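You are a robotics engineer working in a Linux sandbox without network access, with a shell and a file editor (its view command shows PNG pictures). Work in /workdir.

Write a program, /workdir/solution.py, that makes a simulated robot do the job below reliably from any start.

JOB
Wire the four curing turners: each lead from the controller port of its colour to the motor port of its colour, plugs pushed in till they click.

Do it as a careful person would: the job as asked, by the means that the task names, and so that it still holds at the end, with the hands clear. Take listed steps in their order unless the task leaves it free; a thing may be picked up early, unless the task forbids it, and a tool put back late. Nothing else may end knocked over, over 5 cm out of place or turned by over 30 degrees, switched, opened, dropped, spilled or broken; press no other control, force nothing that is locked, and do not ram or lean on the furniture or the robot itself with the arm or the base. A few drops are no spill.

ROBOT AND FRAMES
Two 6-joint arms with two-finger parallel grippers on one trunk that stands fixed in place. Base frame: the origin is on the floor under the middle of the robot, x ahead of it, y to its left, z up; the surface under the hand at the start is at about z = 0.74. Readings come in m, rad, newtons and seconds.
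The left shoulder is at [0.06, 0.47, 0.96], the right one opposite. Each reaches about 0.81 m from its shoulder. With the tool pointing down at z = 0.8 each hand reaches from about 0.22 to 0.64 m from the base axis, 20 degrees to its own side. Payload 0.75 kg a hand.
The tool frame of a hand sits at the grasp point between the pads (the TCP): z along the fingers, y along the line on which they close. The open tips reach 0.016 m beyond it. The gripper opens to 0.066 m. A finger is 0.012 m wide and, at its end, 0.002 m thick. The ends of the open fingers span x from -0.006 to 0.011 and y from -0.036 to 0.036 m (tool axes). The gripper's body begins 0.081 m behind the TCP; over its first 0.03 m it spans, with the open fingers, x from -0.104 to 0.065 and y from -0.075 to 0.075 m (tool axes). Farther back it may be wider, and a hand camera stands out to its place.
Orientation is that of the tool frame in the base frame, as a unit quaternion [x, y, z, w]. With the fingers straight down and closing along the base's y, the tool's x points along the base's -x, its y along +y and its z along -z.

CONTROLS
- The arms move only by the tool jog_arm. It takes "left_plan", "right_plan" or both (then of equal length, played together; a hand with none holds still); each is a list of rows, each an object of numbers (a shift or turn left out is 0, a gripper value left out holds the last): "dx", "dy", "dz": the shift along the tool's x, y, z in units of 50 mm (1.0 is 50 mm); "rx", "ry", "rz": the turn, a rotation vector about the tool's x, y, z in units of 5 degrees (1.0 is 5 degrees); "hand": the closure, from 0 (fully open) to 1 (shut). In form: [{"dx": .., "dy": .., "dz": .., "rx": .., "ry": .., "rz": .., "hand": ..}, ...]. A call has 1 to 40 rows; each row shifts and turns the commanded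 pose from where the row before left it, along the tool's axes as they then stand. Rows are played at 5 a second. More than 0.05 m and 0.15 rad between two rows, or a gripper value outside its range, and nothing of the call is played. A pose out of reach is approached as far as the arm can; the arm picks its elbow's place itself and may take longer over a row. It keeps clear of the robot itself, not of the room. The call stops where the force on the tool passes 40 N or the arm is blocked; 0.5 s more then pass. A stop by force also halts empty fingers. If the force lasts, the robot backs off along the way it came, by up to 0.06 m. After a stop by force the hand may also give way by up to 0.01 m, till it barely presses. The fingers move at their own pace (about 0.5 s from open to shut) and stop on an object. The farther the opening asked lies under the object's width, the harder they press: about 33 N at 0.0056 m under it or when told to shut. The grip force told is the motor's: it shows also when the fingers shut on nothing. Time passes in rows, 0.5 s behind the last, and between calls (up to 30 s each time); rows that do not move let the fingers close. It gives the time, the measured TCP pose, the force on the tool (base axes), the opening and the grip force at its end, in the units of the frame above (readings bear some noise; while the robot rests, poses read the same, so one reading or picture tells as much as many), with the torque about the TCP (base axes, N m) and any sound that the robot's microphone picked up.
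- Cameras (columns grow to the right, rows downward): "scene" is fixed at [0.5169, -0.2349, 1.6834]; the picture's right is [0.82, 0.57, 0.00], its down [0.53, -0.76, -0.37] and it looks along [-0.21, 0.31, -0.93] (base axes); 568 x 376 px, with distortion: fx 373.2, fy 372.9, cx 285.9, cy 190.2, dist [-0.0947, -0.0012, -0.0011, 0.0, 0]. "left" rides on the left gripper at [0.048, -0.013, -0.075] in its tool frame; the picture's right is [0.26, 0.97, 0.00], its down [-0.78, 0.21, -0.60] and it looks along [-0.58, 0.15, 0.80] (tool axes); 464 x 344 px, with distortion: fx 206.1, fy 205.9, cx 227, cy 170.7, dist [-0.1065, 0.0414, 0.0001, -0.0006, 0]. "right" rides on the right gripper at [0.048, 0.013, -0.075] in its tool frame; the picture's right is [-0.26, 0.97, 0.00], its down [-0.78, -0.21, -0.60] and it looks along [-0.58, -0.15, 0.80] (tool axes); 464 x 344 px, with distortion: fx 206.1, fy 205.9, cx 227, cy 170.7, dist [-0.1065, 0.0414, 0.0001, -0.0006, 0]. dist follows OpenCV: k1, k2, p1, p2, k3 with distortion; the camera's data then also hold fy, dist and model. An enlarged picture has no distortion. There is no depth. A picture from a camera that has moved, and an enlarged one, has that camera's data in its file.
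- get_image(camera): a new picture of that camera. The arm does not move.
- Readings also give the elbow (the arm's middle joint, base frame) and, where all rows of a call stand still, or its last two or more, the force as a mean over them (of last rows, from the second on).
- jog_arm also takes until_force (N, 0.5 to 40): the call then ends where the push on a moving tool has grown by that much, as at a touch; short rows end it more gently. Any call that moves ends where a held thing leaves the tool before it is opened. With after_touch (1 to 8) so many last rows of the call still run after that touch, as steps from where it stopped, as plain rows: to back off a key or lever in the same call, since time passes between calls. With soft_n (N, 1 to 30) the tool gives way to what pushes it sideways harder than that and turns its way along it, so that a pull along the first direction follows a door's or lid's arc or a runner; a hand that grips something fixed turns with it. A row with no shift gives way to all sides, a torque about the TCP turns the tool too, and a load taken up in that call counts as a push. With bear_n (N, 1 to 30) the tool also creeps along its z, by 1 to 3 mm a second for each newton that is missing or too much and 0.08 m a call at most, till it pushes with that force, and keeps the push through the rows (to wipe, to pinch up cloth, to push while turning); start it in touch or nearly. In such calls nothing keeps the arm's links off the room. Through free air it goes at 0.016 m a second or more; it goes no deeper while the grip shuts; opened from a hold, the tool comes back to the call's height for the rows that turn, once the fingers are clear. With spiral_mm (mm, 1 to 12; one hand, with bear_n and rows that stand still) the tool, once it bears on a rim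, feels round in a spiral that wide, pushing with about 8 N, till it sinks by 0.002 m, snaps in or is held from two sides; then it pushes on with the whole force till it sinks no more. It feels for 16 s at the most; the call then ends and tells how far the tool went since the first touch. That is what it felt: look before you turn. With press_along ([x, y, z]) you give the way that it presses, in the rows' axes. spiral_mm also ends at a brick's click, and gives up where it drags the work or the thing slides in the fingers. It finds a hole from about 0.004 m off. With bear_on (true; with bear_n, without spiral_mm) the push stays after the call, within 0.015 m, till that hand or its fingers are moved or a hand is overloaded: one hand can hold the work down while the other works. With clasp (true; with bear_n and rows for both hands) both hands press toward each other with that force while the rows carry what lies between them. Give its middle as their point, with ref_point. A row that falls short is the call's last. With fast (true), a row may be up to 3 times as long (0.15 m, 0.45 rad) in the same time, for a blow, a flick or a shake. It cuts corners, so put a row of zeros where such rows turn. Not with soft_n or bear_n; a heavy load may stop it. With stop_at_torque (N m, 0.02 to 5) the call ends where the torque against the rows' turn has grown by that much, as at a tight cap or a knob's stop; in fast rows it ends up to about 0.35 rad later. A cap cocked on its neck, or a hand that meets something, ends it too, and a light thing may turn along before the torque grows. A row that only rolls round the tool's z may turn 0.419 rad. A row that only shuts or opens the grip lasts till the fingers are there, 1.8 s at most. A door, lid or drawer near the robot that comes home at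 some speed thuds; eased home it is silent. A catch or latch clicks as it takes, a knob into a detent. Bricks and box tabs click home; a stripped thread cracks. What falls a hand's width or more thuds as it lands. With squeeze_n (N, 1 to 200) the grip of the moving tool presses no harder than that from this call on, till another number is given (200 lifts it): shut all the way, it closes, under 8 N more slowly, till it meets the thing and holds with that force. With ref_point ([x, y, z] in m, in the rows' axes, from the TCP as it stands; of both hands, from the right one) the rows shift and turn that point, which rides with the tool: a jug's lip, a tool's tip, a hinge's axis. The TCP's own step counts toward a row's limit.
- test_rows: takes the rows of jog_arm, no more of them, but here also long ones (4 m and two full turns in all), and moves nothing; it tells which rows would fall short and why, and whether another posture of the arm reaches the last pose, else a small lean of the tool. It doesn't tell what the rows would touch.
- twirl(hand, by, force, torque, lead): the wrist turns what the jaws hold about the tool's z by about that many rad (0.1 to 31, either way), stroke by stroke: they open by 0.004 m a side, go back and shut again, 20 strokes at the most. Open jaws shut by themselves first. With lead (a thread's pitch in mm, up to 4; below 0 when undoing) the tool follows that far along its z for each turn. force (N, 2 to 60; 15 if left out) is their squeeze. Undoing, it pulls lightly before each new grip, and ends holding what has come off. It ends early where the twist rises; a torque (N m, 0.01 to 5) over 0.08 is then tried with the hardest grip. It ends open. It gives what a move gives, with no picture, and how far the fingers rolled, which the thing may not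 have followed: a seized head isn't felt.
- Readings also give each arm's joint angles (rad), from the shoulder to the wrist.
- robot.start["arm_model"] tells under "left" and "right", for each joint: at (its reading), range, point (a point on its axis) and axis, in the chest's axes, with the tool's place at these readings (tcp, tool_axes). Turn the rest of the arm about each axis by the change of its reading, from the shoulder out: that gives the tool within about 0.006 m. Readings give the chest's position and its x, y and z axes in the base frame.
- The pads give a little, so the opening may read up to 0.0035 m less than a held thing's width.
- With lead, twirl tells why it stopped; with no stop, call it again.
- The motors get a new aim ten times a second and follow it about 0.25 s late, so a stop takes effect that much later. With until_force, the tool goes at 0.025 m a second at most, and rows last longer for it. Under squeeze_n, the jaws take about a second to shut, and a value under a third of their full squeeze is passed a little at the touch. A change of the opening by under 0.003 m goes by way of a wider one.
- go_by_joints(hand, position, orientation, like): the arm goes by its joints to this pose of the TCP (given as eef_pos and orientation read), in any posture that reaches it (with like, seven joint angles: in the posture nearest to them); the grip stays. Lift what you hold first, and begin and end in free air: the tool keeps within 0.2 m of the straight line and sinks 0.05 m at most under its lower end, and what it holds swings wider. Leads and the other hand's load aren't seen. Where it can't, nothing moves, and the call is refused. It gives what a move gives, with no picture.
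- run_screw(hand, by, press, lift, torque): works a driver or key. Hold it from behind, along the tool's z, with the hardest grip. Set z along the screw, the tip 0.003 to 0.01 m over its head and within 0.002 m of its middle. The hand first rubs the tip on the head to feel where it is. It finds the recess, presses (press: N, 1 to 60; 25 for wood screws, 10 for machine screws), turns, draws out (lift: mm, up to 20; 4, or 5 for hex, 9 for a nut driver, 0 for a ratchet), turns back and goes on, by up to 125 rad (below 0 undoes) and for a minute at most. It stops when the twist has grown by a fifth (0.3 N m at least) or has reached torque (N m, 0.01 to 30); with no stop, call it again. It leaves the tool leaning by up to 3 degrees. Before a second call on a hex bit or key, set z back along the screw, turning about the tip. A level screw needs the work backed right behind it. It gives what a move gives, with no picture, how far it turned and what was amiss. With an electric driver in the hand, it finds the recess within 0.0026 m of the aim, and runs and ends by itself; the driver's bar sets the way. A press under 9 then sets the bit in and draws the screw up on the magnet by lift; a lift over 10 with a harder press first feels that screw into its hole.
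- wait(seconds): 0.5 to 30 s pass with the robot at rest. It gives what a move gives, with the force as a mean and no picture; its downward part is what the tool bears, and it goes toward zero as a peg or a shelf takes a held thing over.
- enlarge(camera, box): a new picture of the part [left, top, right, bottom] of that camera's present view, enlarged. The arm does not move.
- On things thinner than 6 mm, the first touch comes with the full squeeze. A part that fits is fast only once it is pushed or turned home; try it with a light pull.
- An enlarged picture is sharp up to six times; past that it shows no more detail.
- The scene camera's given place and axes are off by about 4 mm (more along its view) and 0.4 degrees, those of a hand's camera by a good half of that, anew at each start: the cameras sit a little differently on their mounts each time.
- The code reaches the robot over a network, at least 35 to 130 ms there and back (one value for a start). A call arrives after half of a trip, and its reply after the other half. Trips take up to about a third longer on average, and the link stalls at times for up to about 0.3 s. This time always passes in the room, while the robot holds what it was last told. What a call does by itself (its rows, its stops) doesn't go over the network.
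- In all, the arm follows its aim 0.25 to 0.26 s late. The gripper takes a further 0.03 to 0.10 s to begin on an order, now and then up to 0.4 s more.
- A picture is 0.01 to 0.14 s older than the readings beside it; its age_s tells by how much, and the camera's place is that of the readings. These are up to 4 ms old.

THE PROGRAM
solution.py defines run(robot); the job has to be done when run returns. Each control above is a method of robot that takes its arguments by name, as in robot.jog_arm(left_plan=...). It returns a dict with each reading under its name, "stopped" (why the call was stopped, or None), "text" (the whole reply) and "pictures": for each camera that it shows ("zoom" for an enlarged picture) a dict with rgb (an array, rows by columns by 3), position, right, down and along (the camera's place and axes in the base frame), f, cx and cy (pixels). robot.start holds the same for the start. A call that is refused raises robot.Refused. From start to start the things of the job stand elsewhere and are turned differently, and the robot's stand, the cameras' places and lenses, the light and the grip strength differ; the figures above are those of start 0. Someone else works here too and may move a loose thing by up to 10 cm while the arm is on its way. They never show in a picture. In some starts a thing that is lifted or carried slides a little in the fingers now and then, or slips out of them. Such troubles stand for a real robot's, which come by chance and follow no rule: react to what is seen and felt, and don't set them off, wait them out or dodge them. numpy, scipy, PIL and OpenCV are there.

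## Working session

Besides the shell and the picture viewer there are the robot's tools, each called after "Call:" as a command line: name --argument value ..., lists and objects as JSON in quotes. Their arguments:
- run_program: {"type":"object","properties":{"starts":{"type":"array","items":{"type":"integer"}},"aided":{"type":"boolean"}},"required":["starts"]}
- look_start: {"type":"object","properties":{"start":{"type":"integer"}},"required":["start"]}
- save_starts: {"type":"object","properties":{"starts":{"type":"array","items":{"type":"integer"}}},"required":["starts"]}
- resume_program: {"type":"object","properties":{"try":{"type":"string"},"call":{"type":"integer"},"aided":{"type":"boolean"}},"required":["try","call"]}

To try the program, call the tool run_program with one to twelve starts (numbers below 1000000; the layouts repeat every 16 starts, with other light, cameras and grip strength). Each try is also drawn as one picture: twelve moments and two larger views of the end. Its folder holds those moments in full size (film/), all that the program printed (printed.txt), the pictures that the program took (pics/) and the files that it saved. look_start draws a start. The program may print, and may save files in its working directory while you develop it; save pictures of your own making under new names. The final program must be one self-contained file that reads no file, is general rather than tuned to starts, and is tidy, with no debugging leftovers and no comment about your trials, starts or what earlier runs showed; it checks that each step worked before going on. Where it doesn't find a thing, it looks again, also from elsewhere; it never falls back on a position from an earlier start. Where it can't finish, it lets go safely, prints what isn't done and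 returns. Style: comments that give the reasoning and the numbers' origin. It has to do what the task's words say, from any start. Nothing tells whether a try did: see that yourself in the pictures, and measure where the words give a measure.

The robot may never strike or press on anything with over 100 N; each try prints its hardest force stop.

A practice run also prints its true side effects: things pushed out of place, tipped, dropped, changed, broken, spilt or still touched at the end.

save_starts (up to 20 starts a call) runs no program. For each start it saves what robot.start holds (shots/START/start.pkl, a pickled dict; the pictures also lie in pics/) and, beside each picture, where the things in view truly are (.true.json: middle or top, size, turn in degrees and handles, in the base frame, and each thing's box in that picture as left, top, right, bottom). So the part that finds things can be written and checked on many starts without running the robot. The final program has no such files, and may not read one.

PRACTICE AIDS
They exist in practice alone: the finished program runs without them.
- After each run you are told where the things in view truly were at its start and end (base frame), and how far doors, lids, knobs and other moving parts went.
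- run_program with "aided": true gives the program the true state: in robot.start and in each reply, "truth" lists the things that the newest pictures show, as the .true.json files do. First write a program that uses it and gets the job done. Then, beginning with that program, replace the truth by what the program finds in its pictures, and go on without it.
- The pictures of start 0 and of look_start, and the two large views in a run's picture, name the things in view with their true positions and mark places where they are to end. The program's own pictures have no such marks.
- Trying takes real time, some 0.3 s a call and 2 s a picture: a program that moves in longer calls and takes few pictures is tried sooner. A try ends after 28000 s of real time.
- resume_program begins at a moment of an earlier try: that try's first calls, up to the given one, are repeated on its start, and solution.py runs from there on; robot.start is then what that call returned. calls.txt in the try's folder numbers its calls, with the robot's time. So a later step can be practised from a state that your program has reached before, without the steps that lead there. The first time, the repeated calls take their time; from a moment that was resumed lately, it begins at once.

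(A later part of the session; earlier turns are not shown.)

View /workdir/v/a.png

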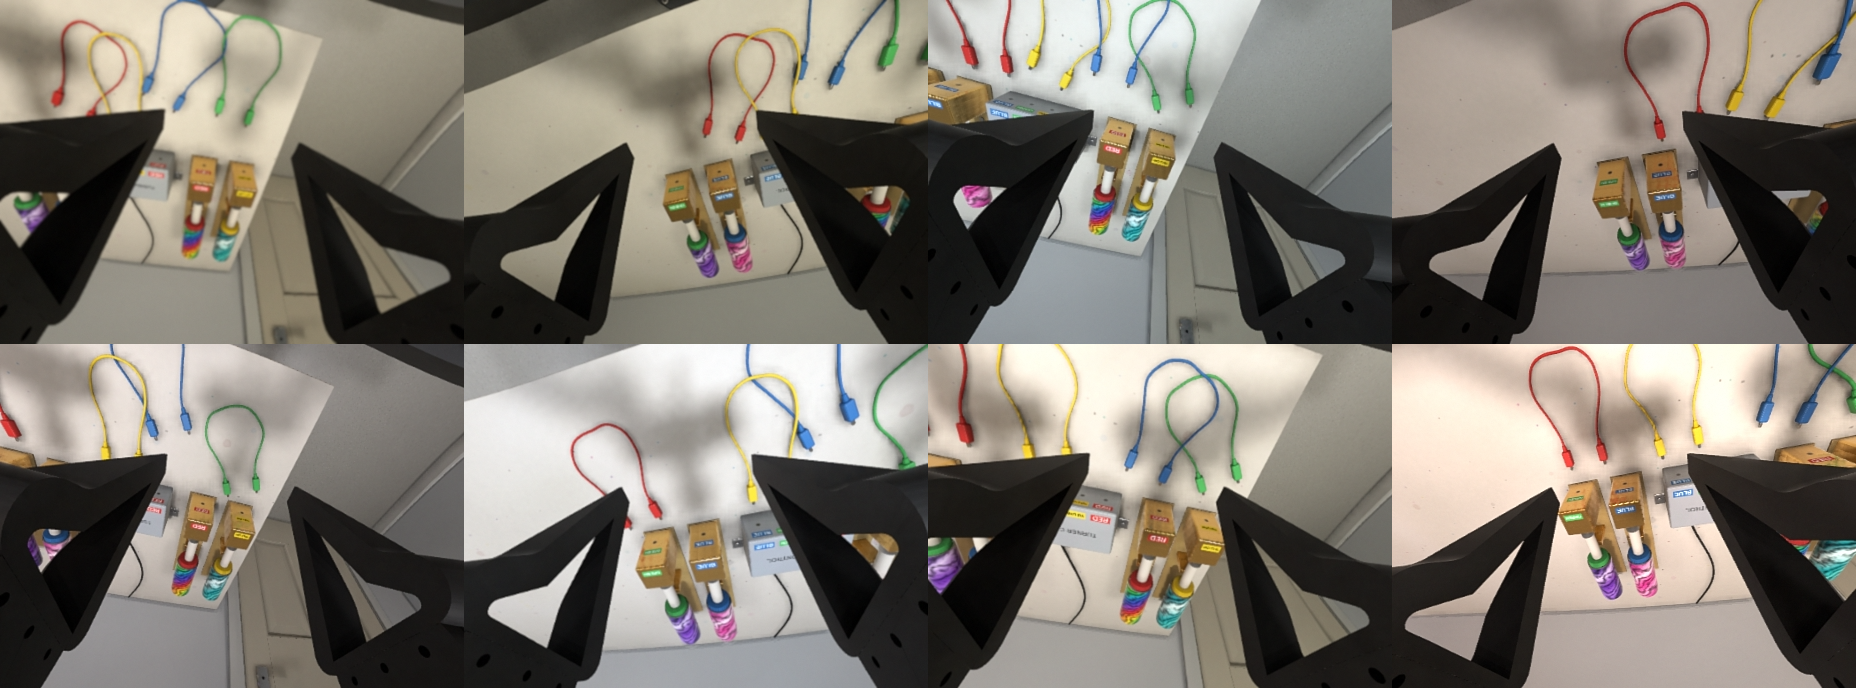

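```bash
cd /workdir; cat > solution.py <<'EOF'
import numpy as np, pickle, time
from scipy.spatial.transform import Rotation as Rot

def toolR(yaw, pitch):
    base = np.diag([-1., 1., -1.])
    return Rot.from_euler('z', yaw, degrees=True).as_matrix() @ Rot.from_euler('y', -pitch, degrees=True).as_matrix() @ base

def pose(r, h):
    return np.array(r[h + '_eef_pos']), Rot.from_quat(r[h + '_orientation']).as_matrix()

def rows_between(p0, R0, p1, R1, step=0.03, turn=0.12, hand=None):
    rv = Rot.from_matrix(R0.T @ R1).as_rotvec()
    n = int(max(1, np.ceil(np.linalg.norm(p1 - p0) / step), np.ceil(np.linalg.norm(rv) / turn)))
    rows = []
    for i in range(n):
        Ri = R0 @ Rot.from_rotvec(rv * i / n).as_matrix()
        d = Ri.T @ (p1 - p0) / n / 0.05
        w = np.degrees(rv / n) / 5
        row = dict(dx=d[0], dy=d[1], dz=d[2], rx=w[0], ry=w[1], rz=w[2])
        row = {k: float(v) for k, v in row.items()}
        if hand is not None: row['hand'] = hand
        rows.append(row)
    return rows

def run(robot):
    log = []
    r = robot.start
    cmd = {h: pose(r, h) for h in ('left', 'right')}
    def go(h, p, R, hand=None, **kw):
        p = np.array(p, float)
        t = time.time()
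        r = robot.jog_arm(**{h + '_plan': rows_between(*cmd[h], p, R, hand=hand)}, **kw)
        cmd[h] = (p, R)
        q, Q = pose(r, h)
        print(h, 'cmd', p.round(4), 'err', ((q - p) * 1000).round(1), np.degrees(Rot.from_matrix(Q @ R.T).as_rotvec()).round(2), r[h + '_force'], r['stopped'], 'pics', list(r['pictures']), 't', r['time'], round(time.time() - t, 2))
        log.append(('go', h, p, R, r))
        return r
    def pic(c, box=None):
        t = time.time()
        r = robot.get_image(camera=c) if box is None else robot.enlarge(camera=c, box=box)
        print('pic', c, box, {k: (v['rgb'].shape, v['f'], v['cx'], v['cy']) for k, v in r['pictures'].items()}, round(time.time() - t, 2))
        log.append(('pic', c, box, r))
        return r
    r = go('right', [0.40, -0.15, 0.90], toolR(0, 25))
    print(r['text'])
    print(list(r.keys()))
    r = pic('right'); print(r['text']); print(list(r.keys()))
    r = pic('right', [0, 0, 464, 344]); print(r['text'])
    go('right', [0.40, -0.15, 0.90], toolR(0, 25))
    go('right', [0.40, -0.15, 0.90], toolR(0, 25))
    go('right', [0.44, -0.13, 0.80], toolR(0, 25))
    pic('right')
    pic('right', [140, 60, 320, 240])
    pic('right', [190, 110, 270, 190])
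    for i in range(5):
        go('right', [0.44, -0.13 + 0.001 * (i + 1), 0.80], toolR(0, 25))
    for i in range(5):
        go('right', [0.44, -0.125, 0.80 + 0.001 * (i + 1)], toolR(0, 25))
    go('right', [0.44, 0.0, 0.80], toolR(0, 25))
    pic('right')
    pic('right', [120, 60, 340, 240])
    pic('scene', [240, 150, 420, 330])
    go('right', [0.36, -0.2, 0.95], toolR(0, 25))
    go('left', [0.42, 0.18, 0.80], toolR(0, 25))
    pic('left')
    pic('left', [120, 60, 340, 240])
    go('left', [0.42, 0.05, 0.80], toolR(0, 25))
    pic('left')
    pic('left', [120, 60, 340, 240])
    pickle.dump(log, open('log.pkl', 'wb'))
EOF
```

```text
(no output)
```

Call:
run_program --starts '[0]' --aided true

```text
start 0: the program ran to its end; ended at 22 s after 30 calls; force stops 0; side effects: none; picture: runs/003_start0/film.png
truly, at the start (base frame, m): green lead middle [0.37, 0.199, 0.744]; green plug middle [0.47, 0.241, 0.747], turned -85.0 degrees; green plug middle [0.476, 0.175, 0.747], turned -86.0 degrees; blue lead middle [0.341, 0.121, 0.744]; blue plug middle [0.45, 0.125, 0.748], turned -106.0 degrees; blue plug middle [0.432, 0.061, 0.747], turned -106.0 degrees; yellow lead middle [0.306, -0.048, 0.743]; yellow plug middle [0.413, -0.031, 0.747], turned -99.0 degrees; yellow plug middle [0.403, -0.097, 0.747], turned -99.0 degrees; red lead middle [0.296, -0.219, 0.743]; red plug middle [0.384, -0.155, 0.747], turned -72.0 degrees; red plug middle [0.405, -0.218, 0.747], turned -72.0 degrees
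truly, at the end (base frame, m): green lead middle [0.37, 0.199, 0.744]; green plug middle [0.47, 0.241, 0.747], turned -85.0 degrees; green plug middle [0.476, 0.175, 0.747], turned -86.0 degrees; blue lead middle [0.341, 0.121, 0.744]; blue plug middle [0.45, 0.125, 0.748], turned -106.0 degrees; blue plug middle [0.432, 0.061, 0.747], turned -106.0 degrees; yellow lead middle [0.306, -0.048, 0.743]; yellow plug middle [0.413, -0.031, 0.747], turned -99.0 degrees; yellow plug middle [0.403, -0.097, 0.747], turned -99.0 degrees; red lead middle [0.296, -0.219, 0.743]; red plug middle [0.384, -0.155, 0.747], turned -72.0 degrees; red plug middle [0.405, -0.218, 0.747], turned -72.0 degrees
] None pics [] t 3.3 0.75
right cmd [ 0.44 -0.13  0.8 ] err [-3.9  0.8  3.5] [-0.05  0.04  0.22] [-6.0, -7.3, 2.8] None pics [] t 4.7 1.32
pic right None {'right': ((344, 464, 3), 206.1, 227.0, 170.7)} 1.21
pic right [140, 60, 320, 240] {'zoom': ((348, 464, 3), 381.9, 225.7, 215.1)} 0.91
pic right [190, 110, 270, 190] {'zoom': ((348, 464, 3), 885.7, 218.5, 264.4)} 0.7
right cmd [ 0.44  -0.129  0.8  ] err [-2.4  1.5  3. ] [0.06 0.04 0.25] [-6.3, -6.7, 3.0] None pics [] t 5.8 0.79
right cmd [ 0.44  -0.128  0.8  ] err [-2.3  0.7  1.7] [-0.05  0.04  0.22] [-6.8, -7.4, 2.8] None pics [] t 6.6 1.07
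right cmd [ 0.44  -0.127  0.8  ] err [-1.7 -0.1  2.4] [-0.02 -0.07  0.11] [-5.8, -6.9, 2.8] None pics [] t 7.4 0.8
right cmd [ 0.44  -0.126  0.8  ] err [-1.3 -0.8  2.1] [ 0.   -0.07  0.  ] [-5.6, -7.6, 3.3] None pics [] t 8.2 0.79
right cmd [ 0.44  -0.125  0.8  ] err [-0.8 -1.3  1.7] [ 0.   -0.07  0.  ] [-4.9, -7.3, 1.8] None pics [] t 9.0 0.6
right cmd [ 0.44  -0.125  0.801] err [-0.2 -1.1  1.2] [ 0.02 -0.07 -0.11] [-6.7, -8.1, 2.1] None pics [] t 9.8 0.78
right cmd [ 0.44  -0.125  0.802] err [-0.5 -1.4  0.1] [-0.06  0.04 -0.25] [-4.5, -5.9, 1.4] None pics [] t 10.6 0.79
right cmd [ 0.44  -0.125  0.803] err [-0.5 -1.3 -0.8] [-0.06  0.04 -0.25] [-4.7, -6.1, 1.6] None pics [] t 11.4 0.58
right cmd [ 0.44  -0.125  0.804] err [-1.  -1.9 -1.8] [-0.26  0.18 -0.41] [-2.8, -4.1, -0.3] None pics [] t 12.2 1.29
right cmd [ 0.44  -0.125  0.805] err [-0.7 -1.3 -2.1] [-0.21  0.18 -0.63] [-4.2, -5.7, -0.7] None pics [] t 13.0 0.74
right cmd [0.44 0.   0.8 ] err [-0.6 -2.1  2. ] [-0.12 -0.07 -0.5 ] [-8.3, -12.8, 1.8] None pics [] t 14.6 1.27
pic right None {'right': ((344, 464, 3), 206.1, 227.0, 170.7)} 1.2
pic right [120, 60, 340, 240] {'zoom': ((348, 464, 3), 379.0, 225.5, 215.1)} 0.94
pic scene [240, 150, 420, 330] {'zoom': ((377, 568, 3), 760.7, 190.9, 82.9)} 1.32
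right cmd [ 0.36 -0.2   0.95] err [ 0.   5.4 -0.8] [ 0.14 -0.18 -0.09] [4.5, 7.7, 0.1] None pics [] t 17.3 1.67
left cmd [0.42 0.18 0.8 ] err [ 5.6 -1.4  5. ] [-0.6  -0.41  0.57] [1.6, -0.3, 3.7] None pics [] t 19.8 2.76
pic left None {'left': ((344, 464, 3), 206.1, 227.0, 170.7)} 1.35
pic left [120, 60, 340, 240] {'zoom': ((348, 464, 3), 379.0, 225.5, 215.1)} 0.97
left cmd [0.42 0.05 0.8 ] err [ 2.3  4.9 -0.8] [ 0.17 -0.07  0.27] [-6.6, 10.1, 2.2] None pics [] t 21.6 1.54
pic left None {'left': ((344, 464, 3), 206.1, 227.0, 170.7)} 1.19
pic left [120, 60, 340, 240] {'zoom': ((348, 464, 3), 379.0, 225.5, 215.1)} 0.96
```

```bash
cd /workdir; ls runs/003_start0 runs/003_start0/pics; head -c 5500 runs/003_start0/printed.txt; head -8 runs/003_start0/calls.txt | cut -c1-200
cat > mont.py <<'EOF'
import sys,cv2,numpy as np
def mont(ims,out,cols=4,w=464,labels=None):
    o=[]
    for i,im in enumerate(ims):
        if isinstance(im,str):
            lab=im.split('/')[-1]; im=cv2.imread(im)
        else: lab=labels[i] if labels else str(i)
        h=int(w*0.75)
        s=min(w/im.shape[1],h/im.shape[0])
        im=cv2.resize(im,None,fx=s,fy=s,interpolation=cv2.INTER_CUBIC if s>1 else cv2.INTER_AREA)
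        c=np.zeros((h,w,3),np.uint8); c[:im.shape[0],:im.shape[1]]=im[:h,:w]
        cv2.putText(c,lab,(3,14),0,0.5,(0,0,0),3);cv2.putText(c,lab,(3,14),0,0.5,(0,255,255),1)
        o.append(c)
    while len(o)%cols: o.append(np.zeros_like(o[0]))
    cv2.imwrite(out,np.vstack([np.hstack(o[i:i+cols]) for i in range(0,len(o),cols)]))
if __name__=='__main__':
    mont(sys.argv[4:],sys.argv[1],int(sys.argv[2]),int(sys.argv[3]))
EOF
python3 mont.py v/a.png 4 464 $(ls runs/003_start0/pics/*.png | tail -12)
```

```text
runs/003_start0:
calls.txt
film
film.png
log.pkl
pics
printed.txt
solution.py

runs/003_start0/pics:
000_left.json
000_left.png
000_right.json
000_right.png
000_scene.json
000_scene.png
002_right.json
002_right.png
003_zoom.json
003_zoom.png
007_right.json
007_right.png
008_zoom.json
008_zoom.png
009_zoom.json
009_zoom.png
023_right.json
023_right.png
024_zoom.json
024_zoom.png
025_zoom.json
025_zoom.png
029_left.json
029_left.png
030_zoom.json
030_zoom.png
032_left.json
032_left.png
033_zoom.json
033_zoom.png
right cmd [ 0.4  -0.15  0.9 ] err [-0.5  2.  -4. ] [-0.25  0.63  0.06] [6.6, 8.5, -1.2] None pics [] t 1.5 1.22
time: 1.5
left_eef_pos: [0.3612, 0.212, 1.0414]
left_orientation: [0.001, 1.0, 0.008, -0.008]
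left_force: [-2.3, 2.3, -2.1]
left_moment: [-0.09, 0.0, -0.08]
left_grip_width: 0.066
left_grasp_force: 0.1
left_joint angles: [0.709, 0.141, 0.0, 1.456, -0.002, 1.569, 0.707]
left_elbow: [0.1368, 0.404, 1.25]
right_eef_pos: [0.3995, -0.148, 0.896]
right_orientation: [-0.001, 0.977, -0.002, 0.211]
right_force: [6.6, 8.5, -1.2]
right_moment: [-0.02, 0.08, 0.07]
right_grip_width: 0.066
right_grasp_force: 0.1
right_joint angles: [0.899, 0.323, 0.0, 1.765, -0.452, 0.836, 1.162]
right_elbow: [0.154, -0.3526, 1.2279]
right joints allow a turn about the tool's z of: [1.745, -4.189]
chest position: [-0.0, 0.0002, 0.9601]
chest axes: [[1.0, 0.0, 0.0], [0.0, 1.0, 0.0], [0.0, 0.0, 1.0]]
['stopped', 'text', 'time', 'left_eef_pos', 'left_orientation', 'left_force', 'left_moment', 'left_grip_width', 'left_grasp_force', 'left_joint angles', 'left_elbow', 'right_eef_pos', 'right_orientation', 'right_force', 'right_moment', 'right_grip_width', 'right_grasp_force', 'right_joint angles', 'right_elbow', "right joints allow a turn about the tool's z of", 'chest position', 'chest axes', 'truth', 'pictures']
pic right None {'right': ((344, 464, 3), 206.1, 227.0, 170.7)} 1.38
taken
['stopped', 'text', 'taken', 'truth', 'pictures']
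pic right [0, 0, 464, 344] {'zoom': ((348, 464, 3), 192.3, 226.6, 172.5)} 0.92
0.93 times; it has an f, cx and cy of its own
right cmd [ 0.4  -0.15  0.9 ] err [ 0.   1.3 -4. ] [-0.47  0.29  0.01] [6.7, 8.3, -0.9] None pics [] t 2.5 0.67
right cmd [ 0.4  -0.15  0.9 ] err [-0.1  1.2 -4. ] [-0.47  0.29  0.01] [5.7, 7.4, -1.6] None pics [] t 3.3 0.75
right cmd [ 0.44 -0.13  0.8 ] err [-3.9  0.8  3.5] [-0.05  0.04  0.22] [-6.0, -7.3, 2.8] None pics [] t 4.7 1.32
pic right None {'right': ((344, 464, 3), 206.1, 227.0, 170.7)} 1.21
pic right [140, 60, 320, 240] {'zoom': ((348, 464, 3), 381.9, 225.7, 215.1)} 0.91
pic right [190, 110, 270, 190] {'zoom': ((348, 464, 3), 885.7, 218.5, 264.4)} 0.7
right cmd [ 0.44  -0.129  0.8  ] err [-2.4  1.5  3. ] [0.06 0.04 0.25] [-6.3, -6.7, 3.0] None pics [] t 5.8 0.79
right cmd [ 0.44  -0.128  0.8  ] err [-2.3  0.7  1.7] [-0.05  0.04  0.22] [-6.8, -7.4, 2.8] None pics [] t 6.6 1.07
right cmd [ 0.44  -0.127  0.8  ] err [-1.7 -0.1  2.4] [-0.02 -0.07  0.11] [-5.8, -6.9, 2.8] None pics [] t 7.4 0.8
right cmd [ 0.44  -0.126  0.8  ] err [-1.3 -0.8  2.1] [ 0.   -0.07  0.  ] [-5.6, -7.6, 3.3] None pics [] t 8.2 0.79
right cmd [ 0.44  -0.125  0.8  ] err [-0.8 -1.3  1.7] [ 0.   -0.07  0.  ] [-4.9, -7.3, 1.8] None pics [] t 9.0 0.6
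right cmd [ 0.44  -0.125  0.801] err [-0.2 -1.1  1.2] [ 0.02 -0.07 -0.11] [-6.7, -8.1, 2.1] None pics [] t 9.8 0.78
right cmd [ 0.44  -0.125  0.802] err [-0.5 -1.4  0.1] [-0.06  0.04 -0.25] [-4.5, -5.9, 1.4] None pics [] t 10.6 0.79
right cmd [ 0.44  -0.125  0.803] err [-0.5 -1.3 -0.8] [-0.06  0.04 -0.25] [-4.7, -6.1, 1.6] None pics [] t 11.4 0.58
right cmd [ 0.44  -0.125  0.804] err [-1.  -1.9 -1.8] [-0.26  0.18 -0.41] [-2.8, -4.1, -0.3] None pics [] t 12.2 1.29
right cmd [ 0.44  -0.125  0.805] err [-0.7 -1.3 -2.1] [-0.21  0.18 -0.63] [-4.2, -5.7, -0.7] None pics [] t 13.0 0.74
right cmd [0.44 0.   0.8 ] err [-0.6 -2.1  2. ] [-0.12 -0.07 -0.5 ] [-8.3, -12.8, 1.8] None pics [] t 14.6 1.27
pic right None {'right': ((344, 464, 3), 206.1, 227.0, 170.7)} 1.2
pic right [120, 60, 340, 240] {'zoom': ((348, 464, 3), 379.0, 225.5, 215.1)} 0.94
pic scene [240, 150, 420, 330] {'zoom': ((377, 568, 3), 760.7, 190.9, 82.9)} 1.32
right cmd [ 0.36 -0.2   0.95] err [ 0.   5.4 -0.8] [ 0.14 -0.18 -0.09] [4.5, 7.7, 0.1] None pics [] t 17.3 1.67
left cmd [0.42 0.18 0.8 ] err [ 5.6 -1.4  5. ] [-0.6  -0.41  0.57] [1.6, -0.3, 3.7] None pics [] t 19.8 2.76
pic left None {'left': ((344, 464, 3), 206.1, 227.0, 170.7)} 1.35
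pic left [120, 60, 340, 240] {'zoom': ((348, 464, 3), 379.0, 225.5, 215.1)} 0.97
left cmd [0.42 0.05 0.8 ] err [ 2.3  4.9 -0.8] [ 0.17 -0.07  0.27] [-6.6, 10.1, 2.2] None pics [] t 21.6 1.54
pic left None {'left': ((344, 464, 3), 206.1, 227.0, 170.7)} 1.19
pic left [120, 60, 340, 240] {'zoom': ((348, 464, 3), 379.0, 225.5, 215.1)} 0.96
1 1.5 s jog_arm
2 1.6 s get_image
3 1.7 s enlarge
4 2.5 s jog_arm
5 3.3 s jog_arm
6 4.7 s jog_arm
7 4.8 s get_image
8 4.9 s enlarge
```

View /workdir/v/a.png

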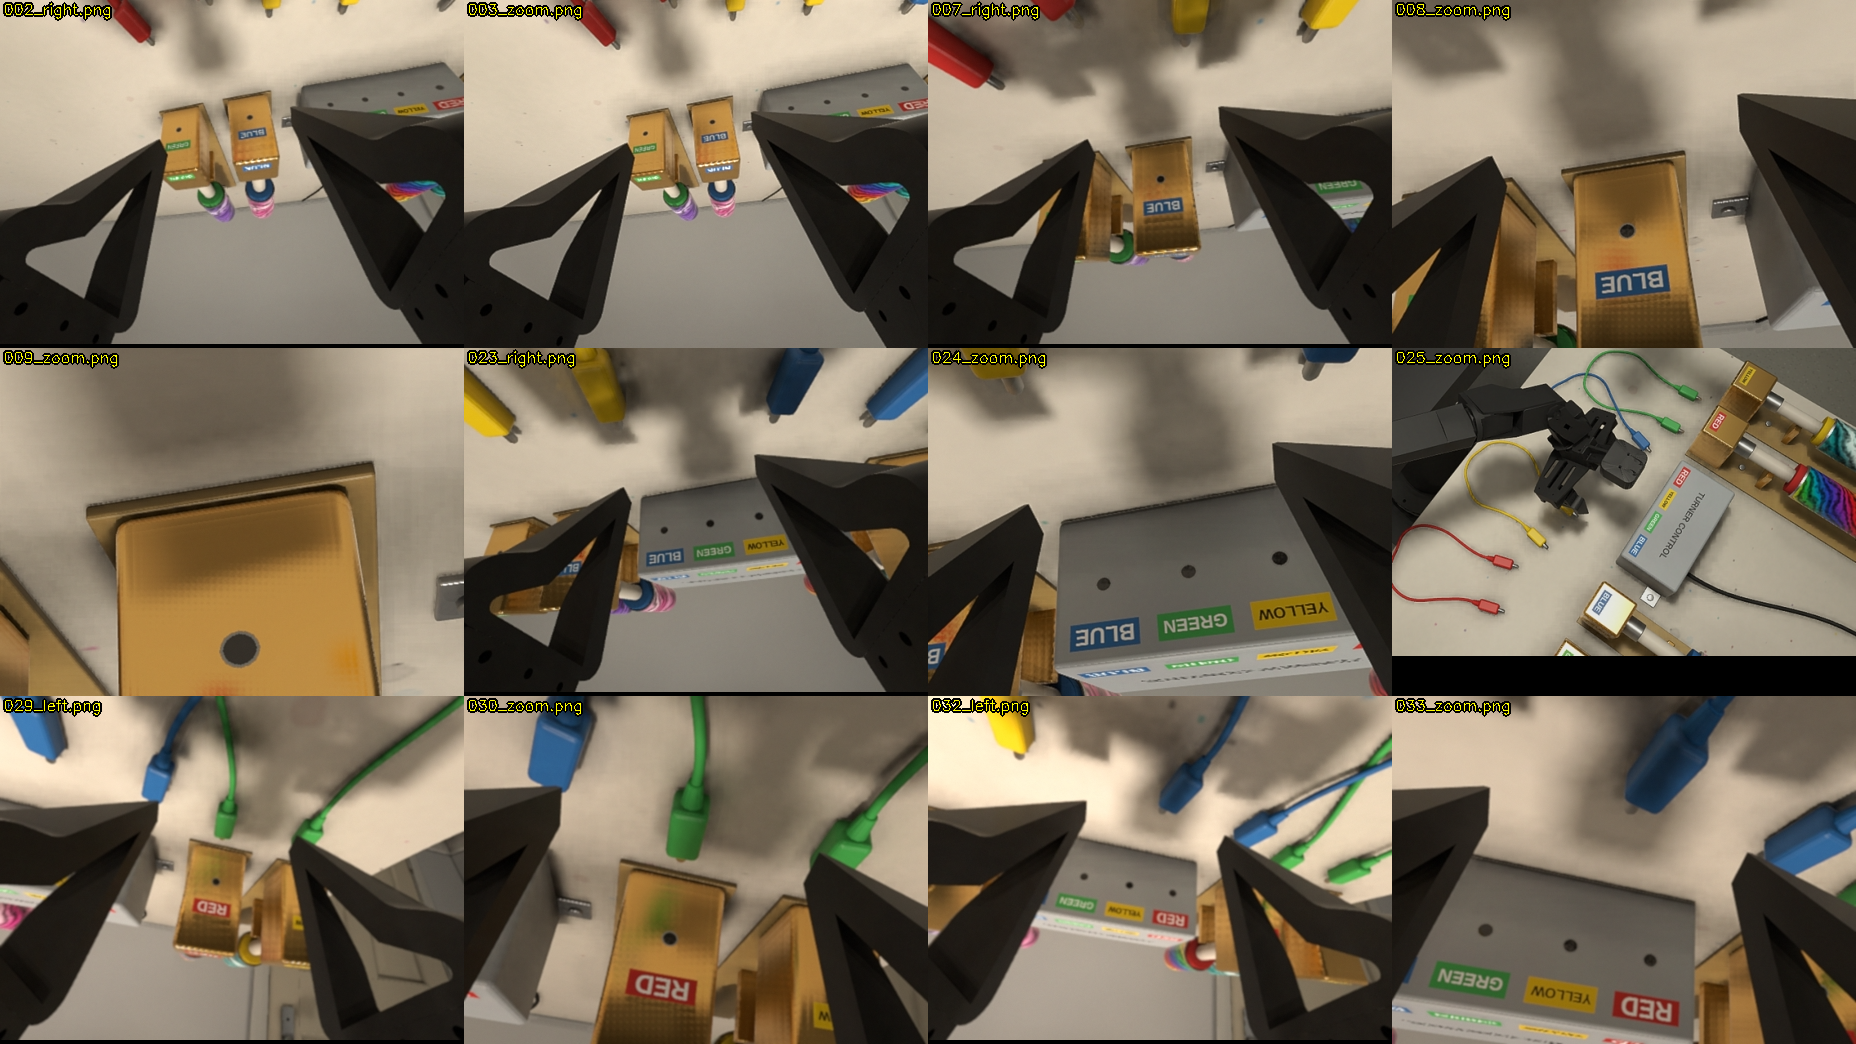

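```bash
cd /workdir; cat > geo.py <<'EOF'
import json,cv2,numpy as np
def load(p):
    d=json.load(open(p+'.json')); d['bgr']=cv2.imread(p+'.png'); return d
def ray(d,uv):
    K=np.array([[d['f'],0,d['cx']],[0,d.get('fy',d['f']),d['cy']],[0,0,1]])
    x=cv2.undistortPoints(np.array([[uv]],float),K,np.array(d.get('dist',[0]*5),float))[0,0]
    R=np.array([d['right'],d['down'],d['along']]).T
    v=R@np.array([*x,1]); return np.array(d['position']),v/np.linalg.norm(v)
def tri(rays):
    A=sum(np.eye(3)-np.outer(v,v) for o,v in rays); b=sum((np.eye(3)-np.outer(v,v))@o for o,v in rays)
    p=np.linalg.solve(A,b); return p.round(4),[round(1000*np.linalg.norm(np.cross(p-o,v)),1) for o,v in rays]
def onz(r,z): return (r[0]+r[1]*(z-r[0][2])/r[1][2]).round(4)
EOF
python3 -c "
from geo import *
P='runs/003_start0/pics/'
L=lambda n:load(P+n)
print('blue motor',tri([ray(L('002_right'),(250,117)),ray(L('007_right'),(232,179))]))
print('ctl blue',tri([ray(L('002_right'),(331,108)),ray(L('023_right'),(200,182))]))
print('ctl green',tri([ray(L('002_right'),(366,102)),ray(L('023_right'),(246,175))]))
print('ctl yellow',tri([ray(L('002_right'),(401,94)),ray(L('023_right'),(295,168))]))
s=L('025_zoom'); k=568/464
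for n,uv in dict(cb=(244,197),cg=(259,173),cy=(274,150),cr=(289,127),mb=(208,254),mr=(325,73),my=(355,27)).items():
    print(n,[onz(ray(s,(uv[0]*k,uv[1]*k)),z) for z in (0.80,0.84)])
print(json.load(open(P+'025_zoom.json')))
import pickle
log=pickle.load(open('runs/003_start0/log.pkl','rb'))
for e in log:
    if e[0]=='pic' and e[1]=='left': print(e[2],e[3]['truth'])
" | cut -c1-1200
```

```text
blue motor (array([ 0.4989, -0.1359,  0.7831]), [np.float64(1.7), np.float64(1.7)])
ctl blue (array([ 0.5183, -0.0402,  0.7745]), [np.float64(4.9), np.float64(4.9)])
ctl green (array([ 5.191e-01, -1.000e-04,  7.765e-01]), [np.float64(4.9), np.float64(4.9)])
ctl yellow (array([0.5198, 0.0398, 0.7774]), [np.float64(3.5), np.float64(3.5)])
cb [array([ 0.53  , -0.0352,  0.8   ]), array([ 0.5294, -0.0443,  0.84  ])]
cg [array([0.5296, 0.0062, 0.8   ]), array([ 0.5291, -0.0047,  0.84  ])]
cy [array([0.5301, 0.0475, 0.8   ]), array([0.5295, 0.0347, 0.84  ])]
cr [array([0.5305, 0.09  , 0.8   ]), array([0.5299, 0.0753, 0.84  ])]
mb [array([ 0.5303, -0.1293,  0.8   ]), array([ 0.5297, -0.1341,  0.84  ])]
mr [array([0.5326, 0.1955, 0.8   ]), array([0.5318, 0.176 , 0.84  ])]
my [array([0.5336, 0.2906, 0.8   ]), array([0.5328, 0.2669, 0.84  ])]
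{'position': [0.5169, -0.2349, 1.6834], 'right': [0.822, 0.5695, 0.0], 'down': [0.5287, -0.7632, -0.3715], 'along': [-0.2116, 0.3054, -0.9284], 'f': 760.7, 'cx': 190.9, 'cy': 82.9, 'age_s': 0.122}
None [{'name': 'green lead', 'centre': [0.37, 0.199, 0.744], 'corners': [[0.319, 0.23, 0.744], [0.325, 0.152, 0.745], [0.453, 0.174, 0.748], [0.448, 0.239, 0.747]], 'top_z': 0.748}, {'name': 'green plug', 'centre': [0.47, 0.241, 0.747], 'size': [0.015, 0.015, 0.05], 'yaw': -85.0, 'tilt': 90, 'foot_top_z': [0.74, 0.755]}, {'name': 'green plug', 'centre': [0.476, 0.175, 0.747], 'size': [0.015, 0.015, 0.05], 'yaw': -86.0, 'tilt': 90, 'foot_top_z': [0.74, 0.755]}, {'name': 'blue lead', 'centre': [0.341, 0.121, 0.744], 'corners': [[0.285, 0.094, 0.742], [0.411, 0.067, 0.747], [0.429, 0.131, 0.748], [0.312, 0.176, 0.742]], 'top_z': 0.748}, {'name': 'blue plug', 'centre': [0.45, 0.125, 0.748], 'size': [0.015, 0.015, 0.05], 'yaw': -106.0, 'tilt': 89, 'foot_top_z': [0.74, 0.756]}, {'name': 'blue plug', 'centre': [0.432, 0.061, 0.747], 'size': [0.015, 0.015, 0.05], 'yaw': -106.0, 'tilt': 90, 'foot_top_z': [0.74, 0.755]}, {'name': 'yellow lead', 'centre': [0.306, -0.048, 0.743], 'corners': [[0.251, -0.077, 0.742], [0.381, -0.093, 0.747], [0.391, -0.028, 0.747], [0.264, -0.006, 0.742]], 'top_z': 0.747}, {'name': 'yellow plug', 'centre': [0.413, -0.031, 0.747], 'size': [0.015, 0.015, 0.05], 'ya
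[120, 60, 340, 240] [{'name': 'green lead', 'centre': [0.37, 0.199, 0.744], 'corners': [[0.319, 0.23, 0.744], [0.325, 0.152, 0.745], [0.453, 0.174, 0.748], [0.448, 0.239, 0.747]], 'top_z': 0.748}, {'name': 'green plug', 'centre': [0.47, 0.241, 0.747], 'size': [0.015, 0.015, 0.05], 'yaw': -85.0, 'tilt': 90, 'foot_top_z': [0.74, 0.755]}, {'name': 'green plug', 'centre': [0.476, 0.175, 0.747], 'size': [0.015, 0.015, 0.05], 'yaw': -86.0, 'tilt': 90, 'foot_top_z': [0.74, 0.755]}, {'name': 'blue lead', 'centre': [0.341, 0.121, 0.744], 'corners': [[0.285, 0.094, 0.742], [0.411, 0.067, 0.747], [0.429, 0.131, 0.748], [0.312, 0.176, 0.742]], 'top_z': 0.748}, {'name': 'blue plug', 'centre': [0.45, 0.125, 0.748], 'size': [0.015, 0.015, 0.05], 'yaw': -106.0, 'tilt': 89, 'foot_top_z': [0.74, 0.756]}, {'name': 'blue plug', 'centre': [0.432, 0.061, 0.747], 'size': [0.015, 0.015, 0.05], 'yaw': -106.0, 'tilt': 90, 'foot_top_z': [0.74, 0.755]}, {'name': 'yellow lead', 'centre': [0.306, -0.048, 0.743], 'corners': [[0.251, -0.077, 0.742], [0.381, -0.093, 0.747], [0.391, -0.028, 0.747], [0.264, -0.006, 0.742]], 'top_z': 0.747}, {'name': 'yellow plug', 'centre': [0.413, -0.031, 0.747], 'size': [0.015, 0.
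None [{'name': 'green lead', 'centre': [0.37, 0.199, 0.744], 'corners': [[0.319, 0.23, 0.744], [0.325, 0.152, 0.745], [0.453, 0.174, 0.748], [0.448, 0.239, 0.747]], 'top_z': 0.748}, {'name': 'green plug', 'centre': [0.47, 0.241, 0.747], 'size': [0.015, 0.015, 0.05], 'yaw': -85.0, 'tilt': 90, 'foot_top_z': [0.74, 0.755]}, {'name': 'green plug', 'centre': [0.476, 0.175, 0.747], 'size': [0.015, 0.015, 0.05], 'yaw': -86.0, 'tilt': 90, 'foot_top_z': [0.74, 0.755]}, {'name': 'blue lead', 'centre': [0.341, 0.121, 0.744], 'corners': [[0.285, 0.094, 0.742], [0.411, 0.067, 0.747], [0.429, 0.131, 0.748], [0.312, 0.176, 0.742]], 'top_z': 0.748}, {'name': 'blue plug', 'centre': [0.45, 0.125, 0.748], 'size': [0.015, 0.015, 0.05], 'yaw': -106.0, 'tilt': 89, 'foot_top_z': [0.74, 0.756]}, {'name': 'blue plug', 'centre': [0.432, 0.061, 0.747], 'size': [0.015, 0.015, 0.05], 'yaw': -106.0, 'tilt': 90, 'foot_top_z': [0.74, 0.755]}, {'name': 'yellow lead', 'centre': [0.306, -0.048, 0.743], 'corners': [[0.251, -0.077, 0.742], [0.381, -0.093, 0.747], [0.391, -0.028, 0.747], [0.264, -0.006, 0.742]], 'top_z': 0.747}, {'name': 'yellow plug', 'centre': [0.413, -0.031, 0.747], 'size': [0.015, 0.015, 0.05], 'ya
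[120, 60, 340, 240] [{'name': 'green lead', 'centre': [0.37, 0.199, 0.744], 'corners': [[0.319, 0.23, 0.744], [0.325, 0.152, 0.745], [0.453, 0.174, 0.748], [0.448, 0.239, 0.747]], 'top_z': 0.748}, {'name': 'green plug', 'centre': [0.47, 0.241, 0.747], 'size': [0.015, 0.015, 0.05], 'yaw': -85.0, 'tilt': 90, 'foot_top_z': [0.74, 0.755]}, {'name': 'green plug', 'centre': [0.476, 0.175, 0.747], 'size': [0.015, 0.015, 0.05], 'yaw': -86.0, 'tilt': 90, 'foot_top_z': [0.74, 0.755]}, {'name': 'blue lead', 'centre': [0.341, 0.121, 0.744], 'corners': [[0.285, 0.094, 0.742], [0.411, 0.067, 0.747], [0.429, 0.131, 0.748], [0.312, 0.176, 0.742]], 'top_z': 0.748}, {'name': 'blue plug', 'centre': [0.45, 0.125, 0.748], 'size': [0.015, 0.015, 0.05], 'yaw': -106.0, 'tilt': 89, 'foot_top_z': [0.74, 0.756]}, {'name': 'blue plug', 'centre': [0.432, 0.061, 0.747], 'size': [0.015, 0.015, 0.05], 'yaw': -106.0, 'tilt': 90, 'foot_top_z': [0.74, 0.755]}, {'name': 'yellow lead', 'centre': [0.306, -0.048, 0.743], 'corners': [[0.251, -0.077, 0.742], [0.381, -0.093, 0.747], [0.391, -0.028, 0.747], [0.264, -0.006, 0.742]], 'top_z': 0.747}, {'name': 'yellow plug', 'centre': [0.413, -0.031, 0.747], 'size': [0.015, 0.
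```

```bash
cd /workdir; cat > xlib.py <<'EOF'
import numpy as np, pickle, time
from scipy.spatial.transform import Rotation as Rot

def toolR(yaw, pitch, roll=0):
    base = np.diag([-1., 1., -1.])
    return Rot.from_euler('ZXY', [yaw, roll, -pitch], degrees=True).as_matrix() @ base

def pose(r, h):
    return np.array(r[h + '_eef_pos']), Rot.from_quat(r[h + '_orientation']).as_matrix()

def rows_between(p0, R0, p1, R1, step=0.03, turn=0.12, hand=None):
    rv = Rot.from_matrix(R0.T @ R1).as_rotvec()
    n = int(max(1, np.ceil(np.linalg.norm(p1 - p0) / step), np.ceil(np.linalg.norm(rv) / turn)))
    rows = []
    for i in range(n):
        Ri = R0 @ Rot.from_rotvec(rv * i / n).as_matrix()
        d = Ri.T @ (p1 - p0) / n / 0.05
        w = np.degrees(rv / n) / 5
        row = dict(dx=d[0], dy=d[1], dz=d[2], rx=w[0], ry=w[1], rz=w[2])
        row = {k: float(v) for k, v in row.items()}
        if hand is not None: row['hand'] = hand
        rows.append(row)
    return rows

class X:
    def __init__(s, robot):
        s.robot = robot; s.log = []; s.r = robot.start
        s.cmd = {h: pose(s.r, h) for h in ('left', 'right')}
    def show(s, h, r, tag=''):
        q, Q = pose(r, h); p, R = s.cmd[h]
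        extra = [l for l in r['text'].split('\n') if not l.startswith(('left', 'right', 'chest', 'time', 'truth'))]
        print(tag, h[0], 'at', q.round(4), 'err', ((q - p) * 1000).round(1), np.degrees(Rot.from_matrix(Q @ R.T).as_rotvec()).round(1), 'F', r[h + '_force'], 'w', r[h + '_grip_width'], r[h + '_grasp_force'], 't', r['time'], extra)
        s.r = r
    def go(s, h, p=None, R=None, hand=None, step=0.03, still=0, **kw):
        p = s.cmd[h][0] if p is None else np.array(p, float)
        R = s.cmd[h][1] if R is None else R
        r = s.robot.jog_arm(**{h + '_plan': rows_between(*s.cmd[h], p, R, hand=hand, step=step) + [{'dx': 0.0}] * still}, **kw)
        s.cmd[h] = (p, R)
        s.show(h, r, 'go')
        if r['stopped']: s.cmd[h] = pose(r, h)
        s.log.append(('go', h, p, R, r))
        return r
    def by(s, h, d, **kw):
        return s.go(h, s.cmd[h][0] + np.array(d), **kw)
    def pic(s, c, box=None):
        r = s.robot.get_image(camera=c) if box is None else s.robot.enlarge(camera=c, box=box)
        s.log.append(('pic', c, box, r, s.r))
        return r
    def plugs(s, r, name):
        return [(t['centre'], t.get('yaw', 0) + 90, t.get('tilt')) for t in r.get('truth', []) if t['name'] == name + ' plug']
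    def around(s, cam, p, half):
        d = s.robot.start['pictures'][cam]
        v = np.array(p) - d['position']
        u = np.array([d['cx'] + d['f'] * (v @ d['right']) / (v @ d['along']), d['cy'] + d['f'] * (v @ d['down']) / (v @ d['along'])])
        return [int(u[0] - half * 1.5), int(u[1] - half), int(u[0] + half * 1.5), int(u[1] + half)]
    def save(s):
        pickle.dump(s.log, open('log.pkl', 'wb'))
EOF
cat > solution.py <<'EOF'
import sys; sys.path.insert(0, '/workdir')
from xlib import *
def run(robot):
    x = X(robot); h = 'right'
    R = toolR(-9, 20)
    P = np.array([0.403, -0.097, 0.747])
    # the other hand watches from the side
    x.go('left', [0.40, 0.13, 0.84], toolR(-85, 35))
    x.go(h, P + [-0.01, 0, 0.08], R, still=1)
    x.pic(h)
    x.go(h, P + [-0.003, 0, 0.035], R, hand=0.4, still=2)
    x.pic(h); x.pic('left'); x.pic('left', [150, 100, 310, 220])
    x.go(h, P + [-0.003, 0, -0.005], R, until_force=6, step=0.005)
    x.pic(h); x.pic('left', [150, 100, 310, 220])
    x.by(h, [0, 0, 0.002], still=1)
    x.go(h, hand=1.0, still=1)
    print(x.plugs(x.pic(h), 'yellow')); x.pic('left', [150, 100, 310, 220])
    x.by(h, [0, 0, 0.03], still=1)
    print(x.plugs(x.pic(h), 'yellow')); x.pic(h, [170, 60, 290, 180]); x.pic('left', [150, 100, 310, 220])
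    x.go(h, [0.46, -0.04, 0.80], toolR(0, 20), still=1)
    print(x.plugs(x.pic(h), 'yellow')); x.pic(h, [160, 80, 300, 220])
    x.go(h, [0.48, -0.04, 0.785], toolR(0, 20), still=1)
    print(x.plugs(x.pic(h), 'yellow')); x.pic(h, [160, 80, 300, 220])
    x.pic('left'); x.pic('left', [100, 100, 310, 220])
    x.save()
EOF
```

```text
(no output)
```

Call:
run_program --starts '[0]' --aided true

```text
start 0: the program ran to its end; ended at 17 s after 26 calls; force stops 0; side effects: curing yellow lead b is still touched; picture: runs/004_start0/film.png
truly, at the start (base frame, m): green lead middle [0.37, 0.199, 0.744]; green plug middle [0.47, 0.241, 0.747], turned -85.0 degrees; green plug middle [0.476, 0.175, 0.747], turned -86.0 degrees; blue lead middle [0.341, 0.121, 0.744]; blue plug middle [0.45, 0.125, 0.748], turned -106.0 degrees; blue plug middle [0.432, 0.061, 0.747], turned -106.0 degrees; yellow lead middle [0.306, -0.048, 0.743]; yellow plug middle [0.413, -0.031, 0.747], turned -99.0 degrees; yellow plug middle [0.403, -0.097, 0.747], turned -99.0 degrees; red lead middle [0.296, -0.219, 0.743]; red plug middle [0.384, -0.155, 0.747], turned -72.0 degrees; red plug middle [0.405, -0.218, 0.747], turned -72.0 degrees
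truly, at the end (base frame, m): green lead middle [0.37, 0.199, 0.744]; green plug middle [0.47, 0.241, 0.747], turned -85.0 degrees; green plug middle [0.476, 0.175, 0.747], turned -86.0 degrees; blue lead middle [0.341, 0.121, 0.744]; blue plug middle [0.45, 0.125, 0.748], turned -106.0 degrees; blue plug middle [0.432, 0.061, 0.747], turned -106.0 degrees; yellow lead middle [0.349, -0.039, 0.751]; yellow plug middle [0.414, -0.03, 0.747], turned -105.0 degrees; yellow plug middle [0.478, -0.038, 0.775], turned -89.0 degrees; red lead middle [0.296, -0.219, 0.743]; red plug middle [0.384, -0.155, 0.747], turned -72.0 degrees; red plug middle [0.405, -0.218, 0.747], turned -72.0 degrees
go l at [0.3961 0.1296 0.8415] err [-3.9 -0.4  1.5] [ 0.4  0.2 -0.2] F [-8.0, 4.3, 1.7] w 0.066 0.1 t 3.4 []
go r at [ 0.3984 -0.094   0.8316] err [5.4 3.  4.6] [ 0.8 -0.2 -0.1] F [2.5, 1.6, 3.4] w 0.066 0.0 t 5.4 []
go r at [ 0.401  -0.0916  0.7873] err [1.  5.4 5.3] [ 0.7 -0.4  0.3] F [0.4, -0.1, 2.6] w 0.0402 0.0 t 6.9 []
go r at [ 0.4005 -0.0924  0.7579] err [ 0.5  4.6 15.9] [ 0.5 -0.4  0.1] F [1.0, 2.5, 2.4] w 0.0395 0.0 t 9.6 ["stopped in row 9 (right hand): the force on the tool changed by as much as was asked; the commanded pose now lies on the row's line, as far along as the tool got"]
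go r at [ 0.4005 -0.0926  0.758 ] err [ 0.  -0.2 -1.9] [0. 0. 0.] F [1.7, 3.7, -1.7] w 0.0396 0.1 t 10.8 []
go r at [ 0.4004 -0.0926  0.758 ] err [-0.1 -0.2 -1.9] [0. 0. 0.] F [2.4, 3.4, -0.1] w 0.0137 33.0 t 12.0 []
[([0.413, -0.031, 0.747], -9.0, 90), ([0.404, -0.088, 0.748], -7.0, 90)]
go r at [ 0.3996 -0.0941  0.7837] err [-0.9 -1.7 -6.2] [-0.1  0.2 -0.4] F [6.3, 9.0, -5.6] w 0.0137 32.6 t 13.4 []
[([0.413, -0.031, 0.747], -9.0, 90), ([0.404, -0.09, 0.774], -7.0, 90)]
go r at [ 0.4549 -0.0426  0.8026] err [-5.1 -2.6  2.6] [0.2 0.1 0. ] F [-8.8, -11.3, 2.0] w 0.0137 33.0 t 15.0 []
[([0.413, -0.031, 0.747], -13.0, 90), ([0.458, -0.039, 0.792], 1.0, 89)]
go r at [ 0.4752 -0.0418  0.7854] err [-4.8 -1.8  0.4] [ 0.1  0.2 -0.1] F [-9.8, -11.1, 2.4] w 0.0137 33.0 t 16.2 []
[([0.414, -0.03, 0.747], -15.0, 90), ([0.478, -0.038, 0.775], 1.0, 89)]
```

```bash
cd /workdir; python3 mont.py v/a.png 4 464 $(ls runs/004_start0/pics/*.png | tail -17 | head -16)
```

```text
(no output)
```

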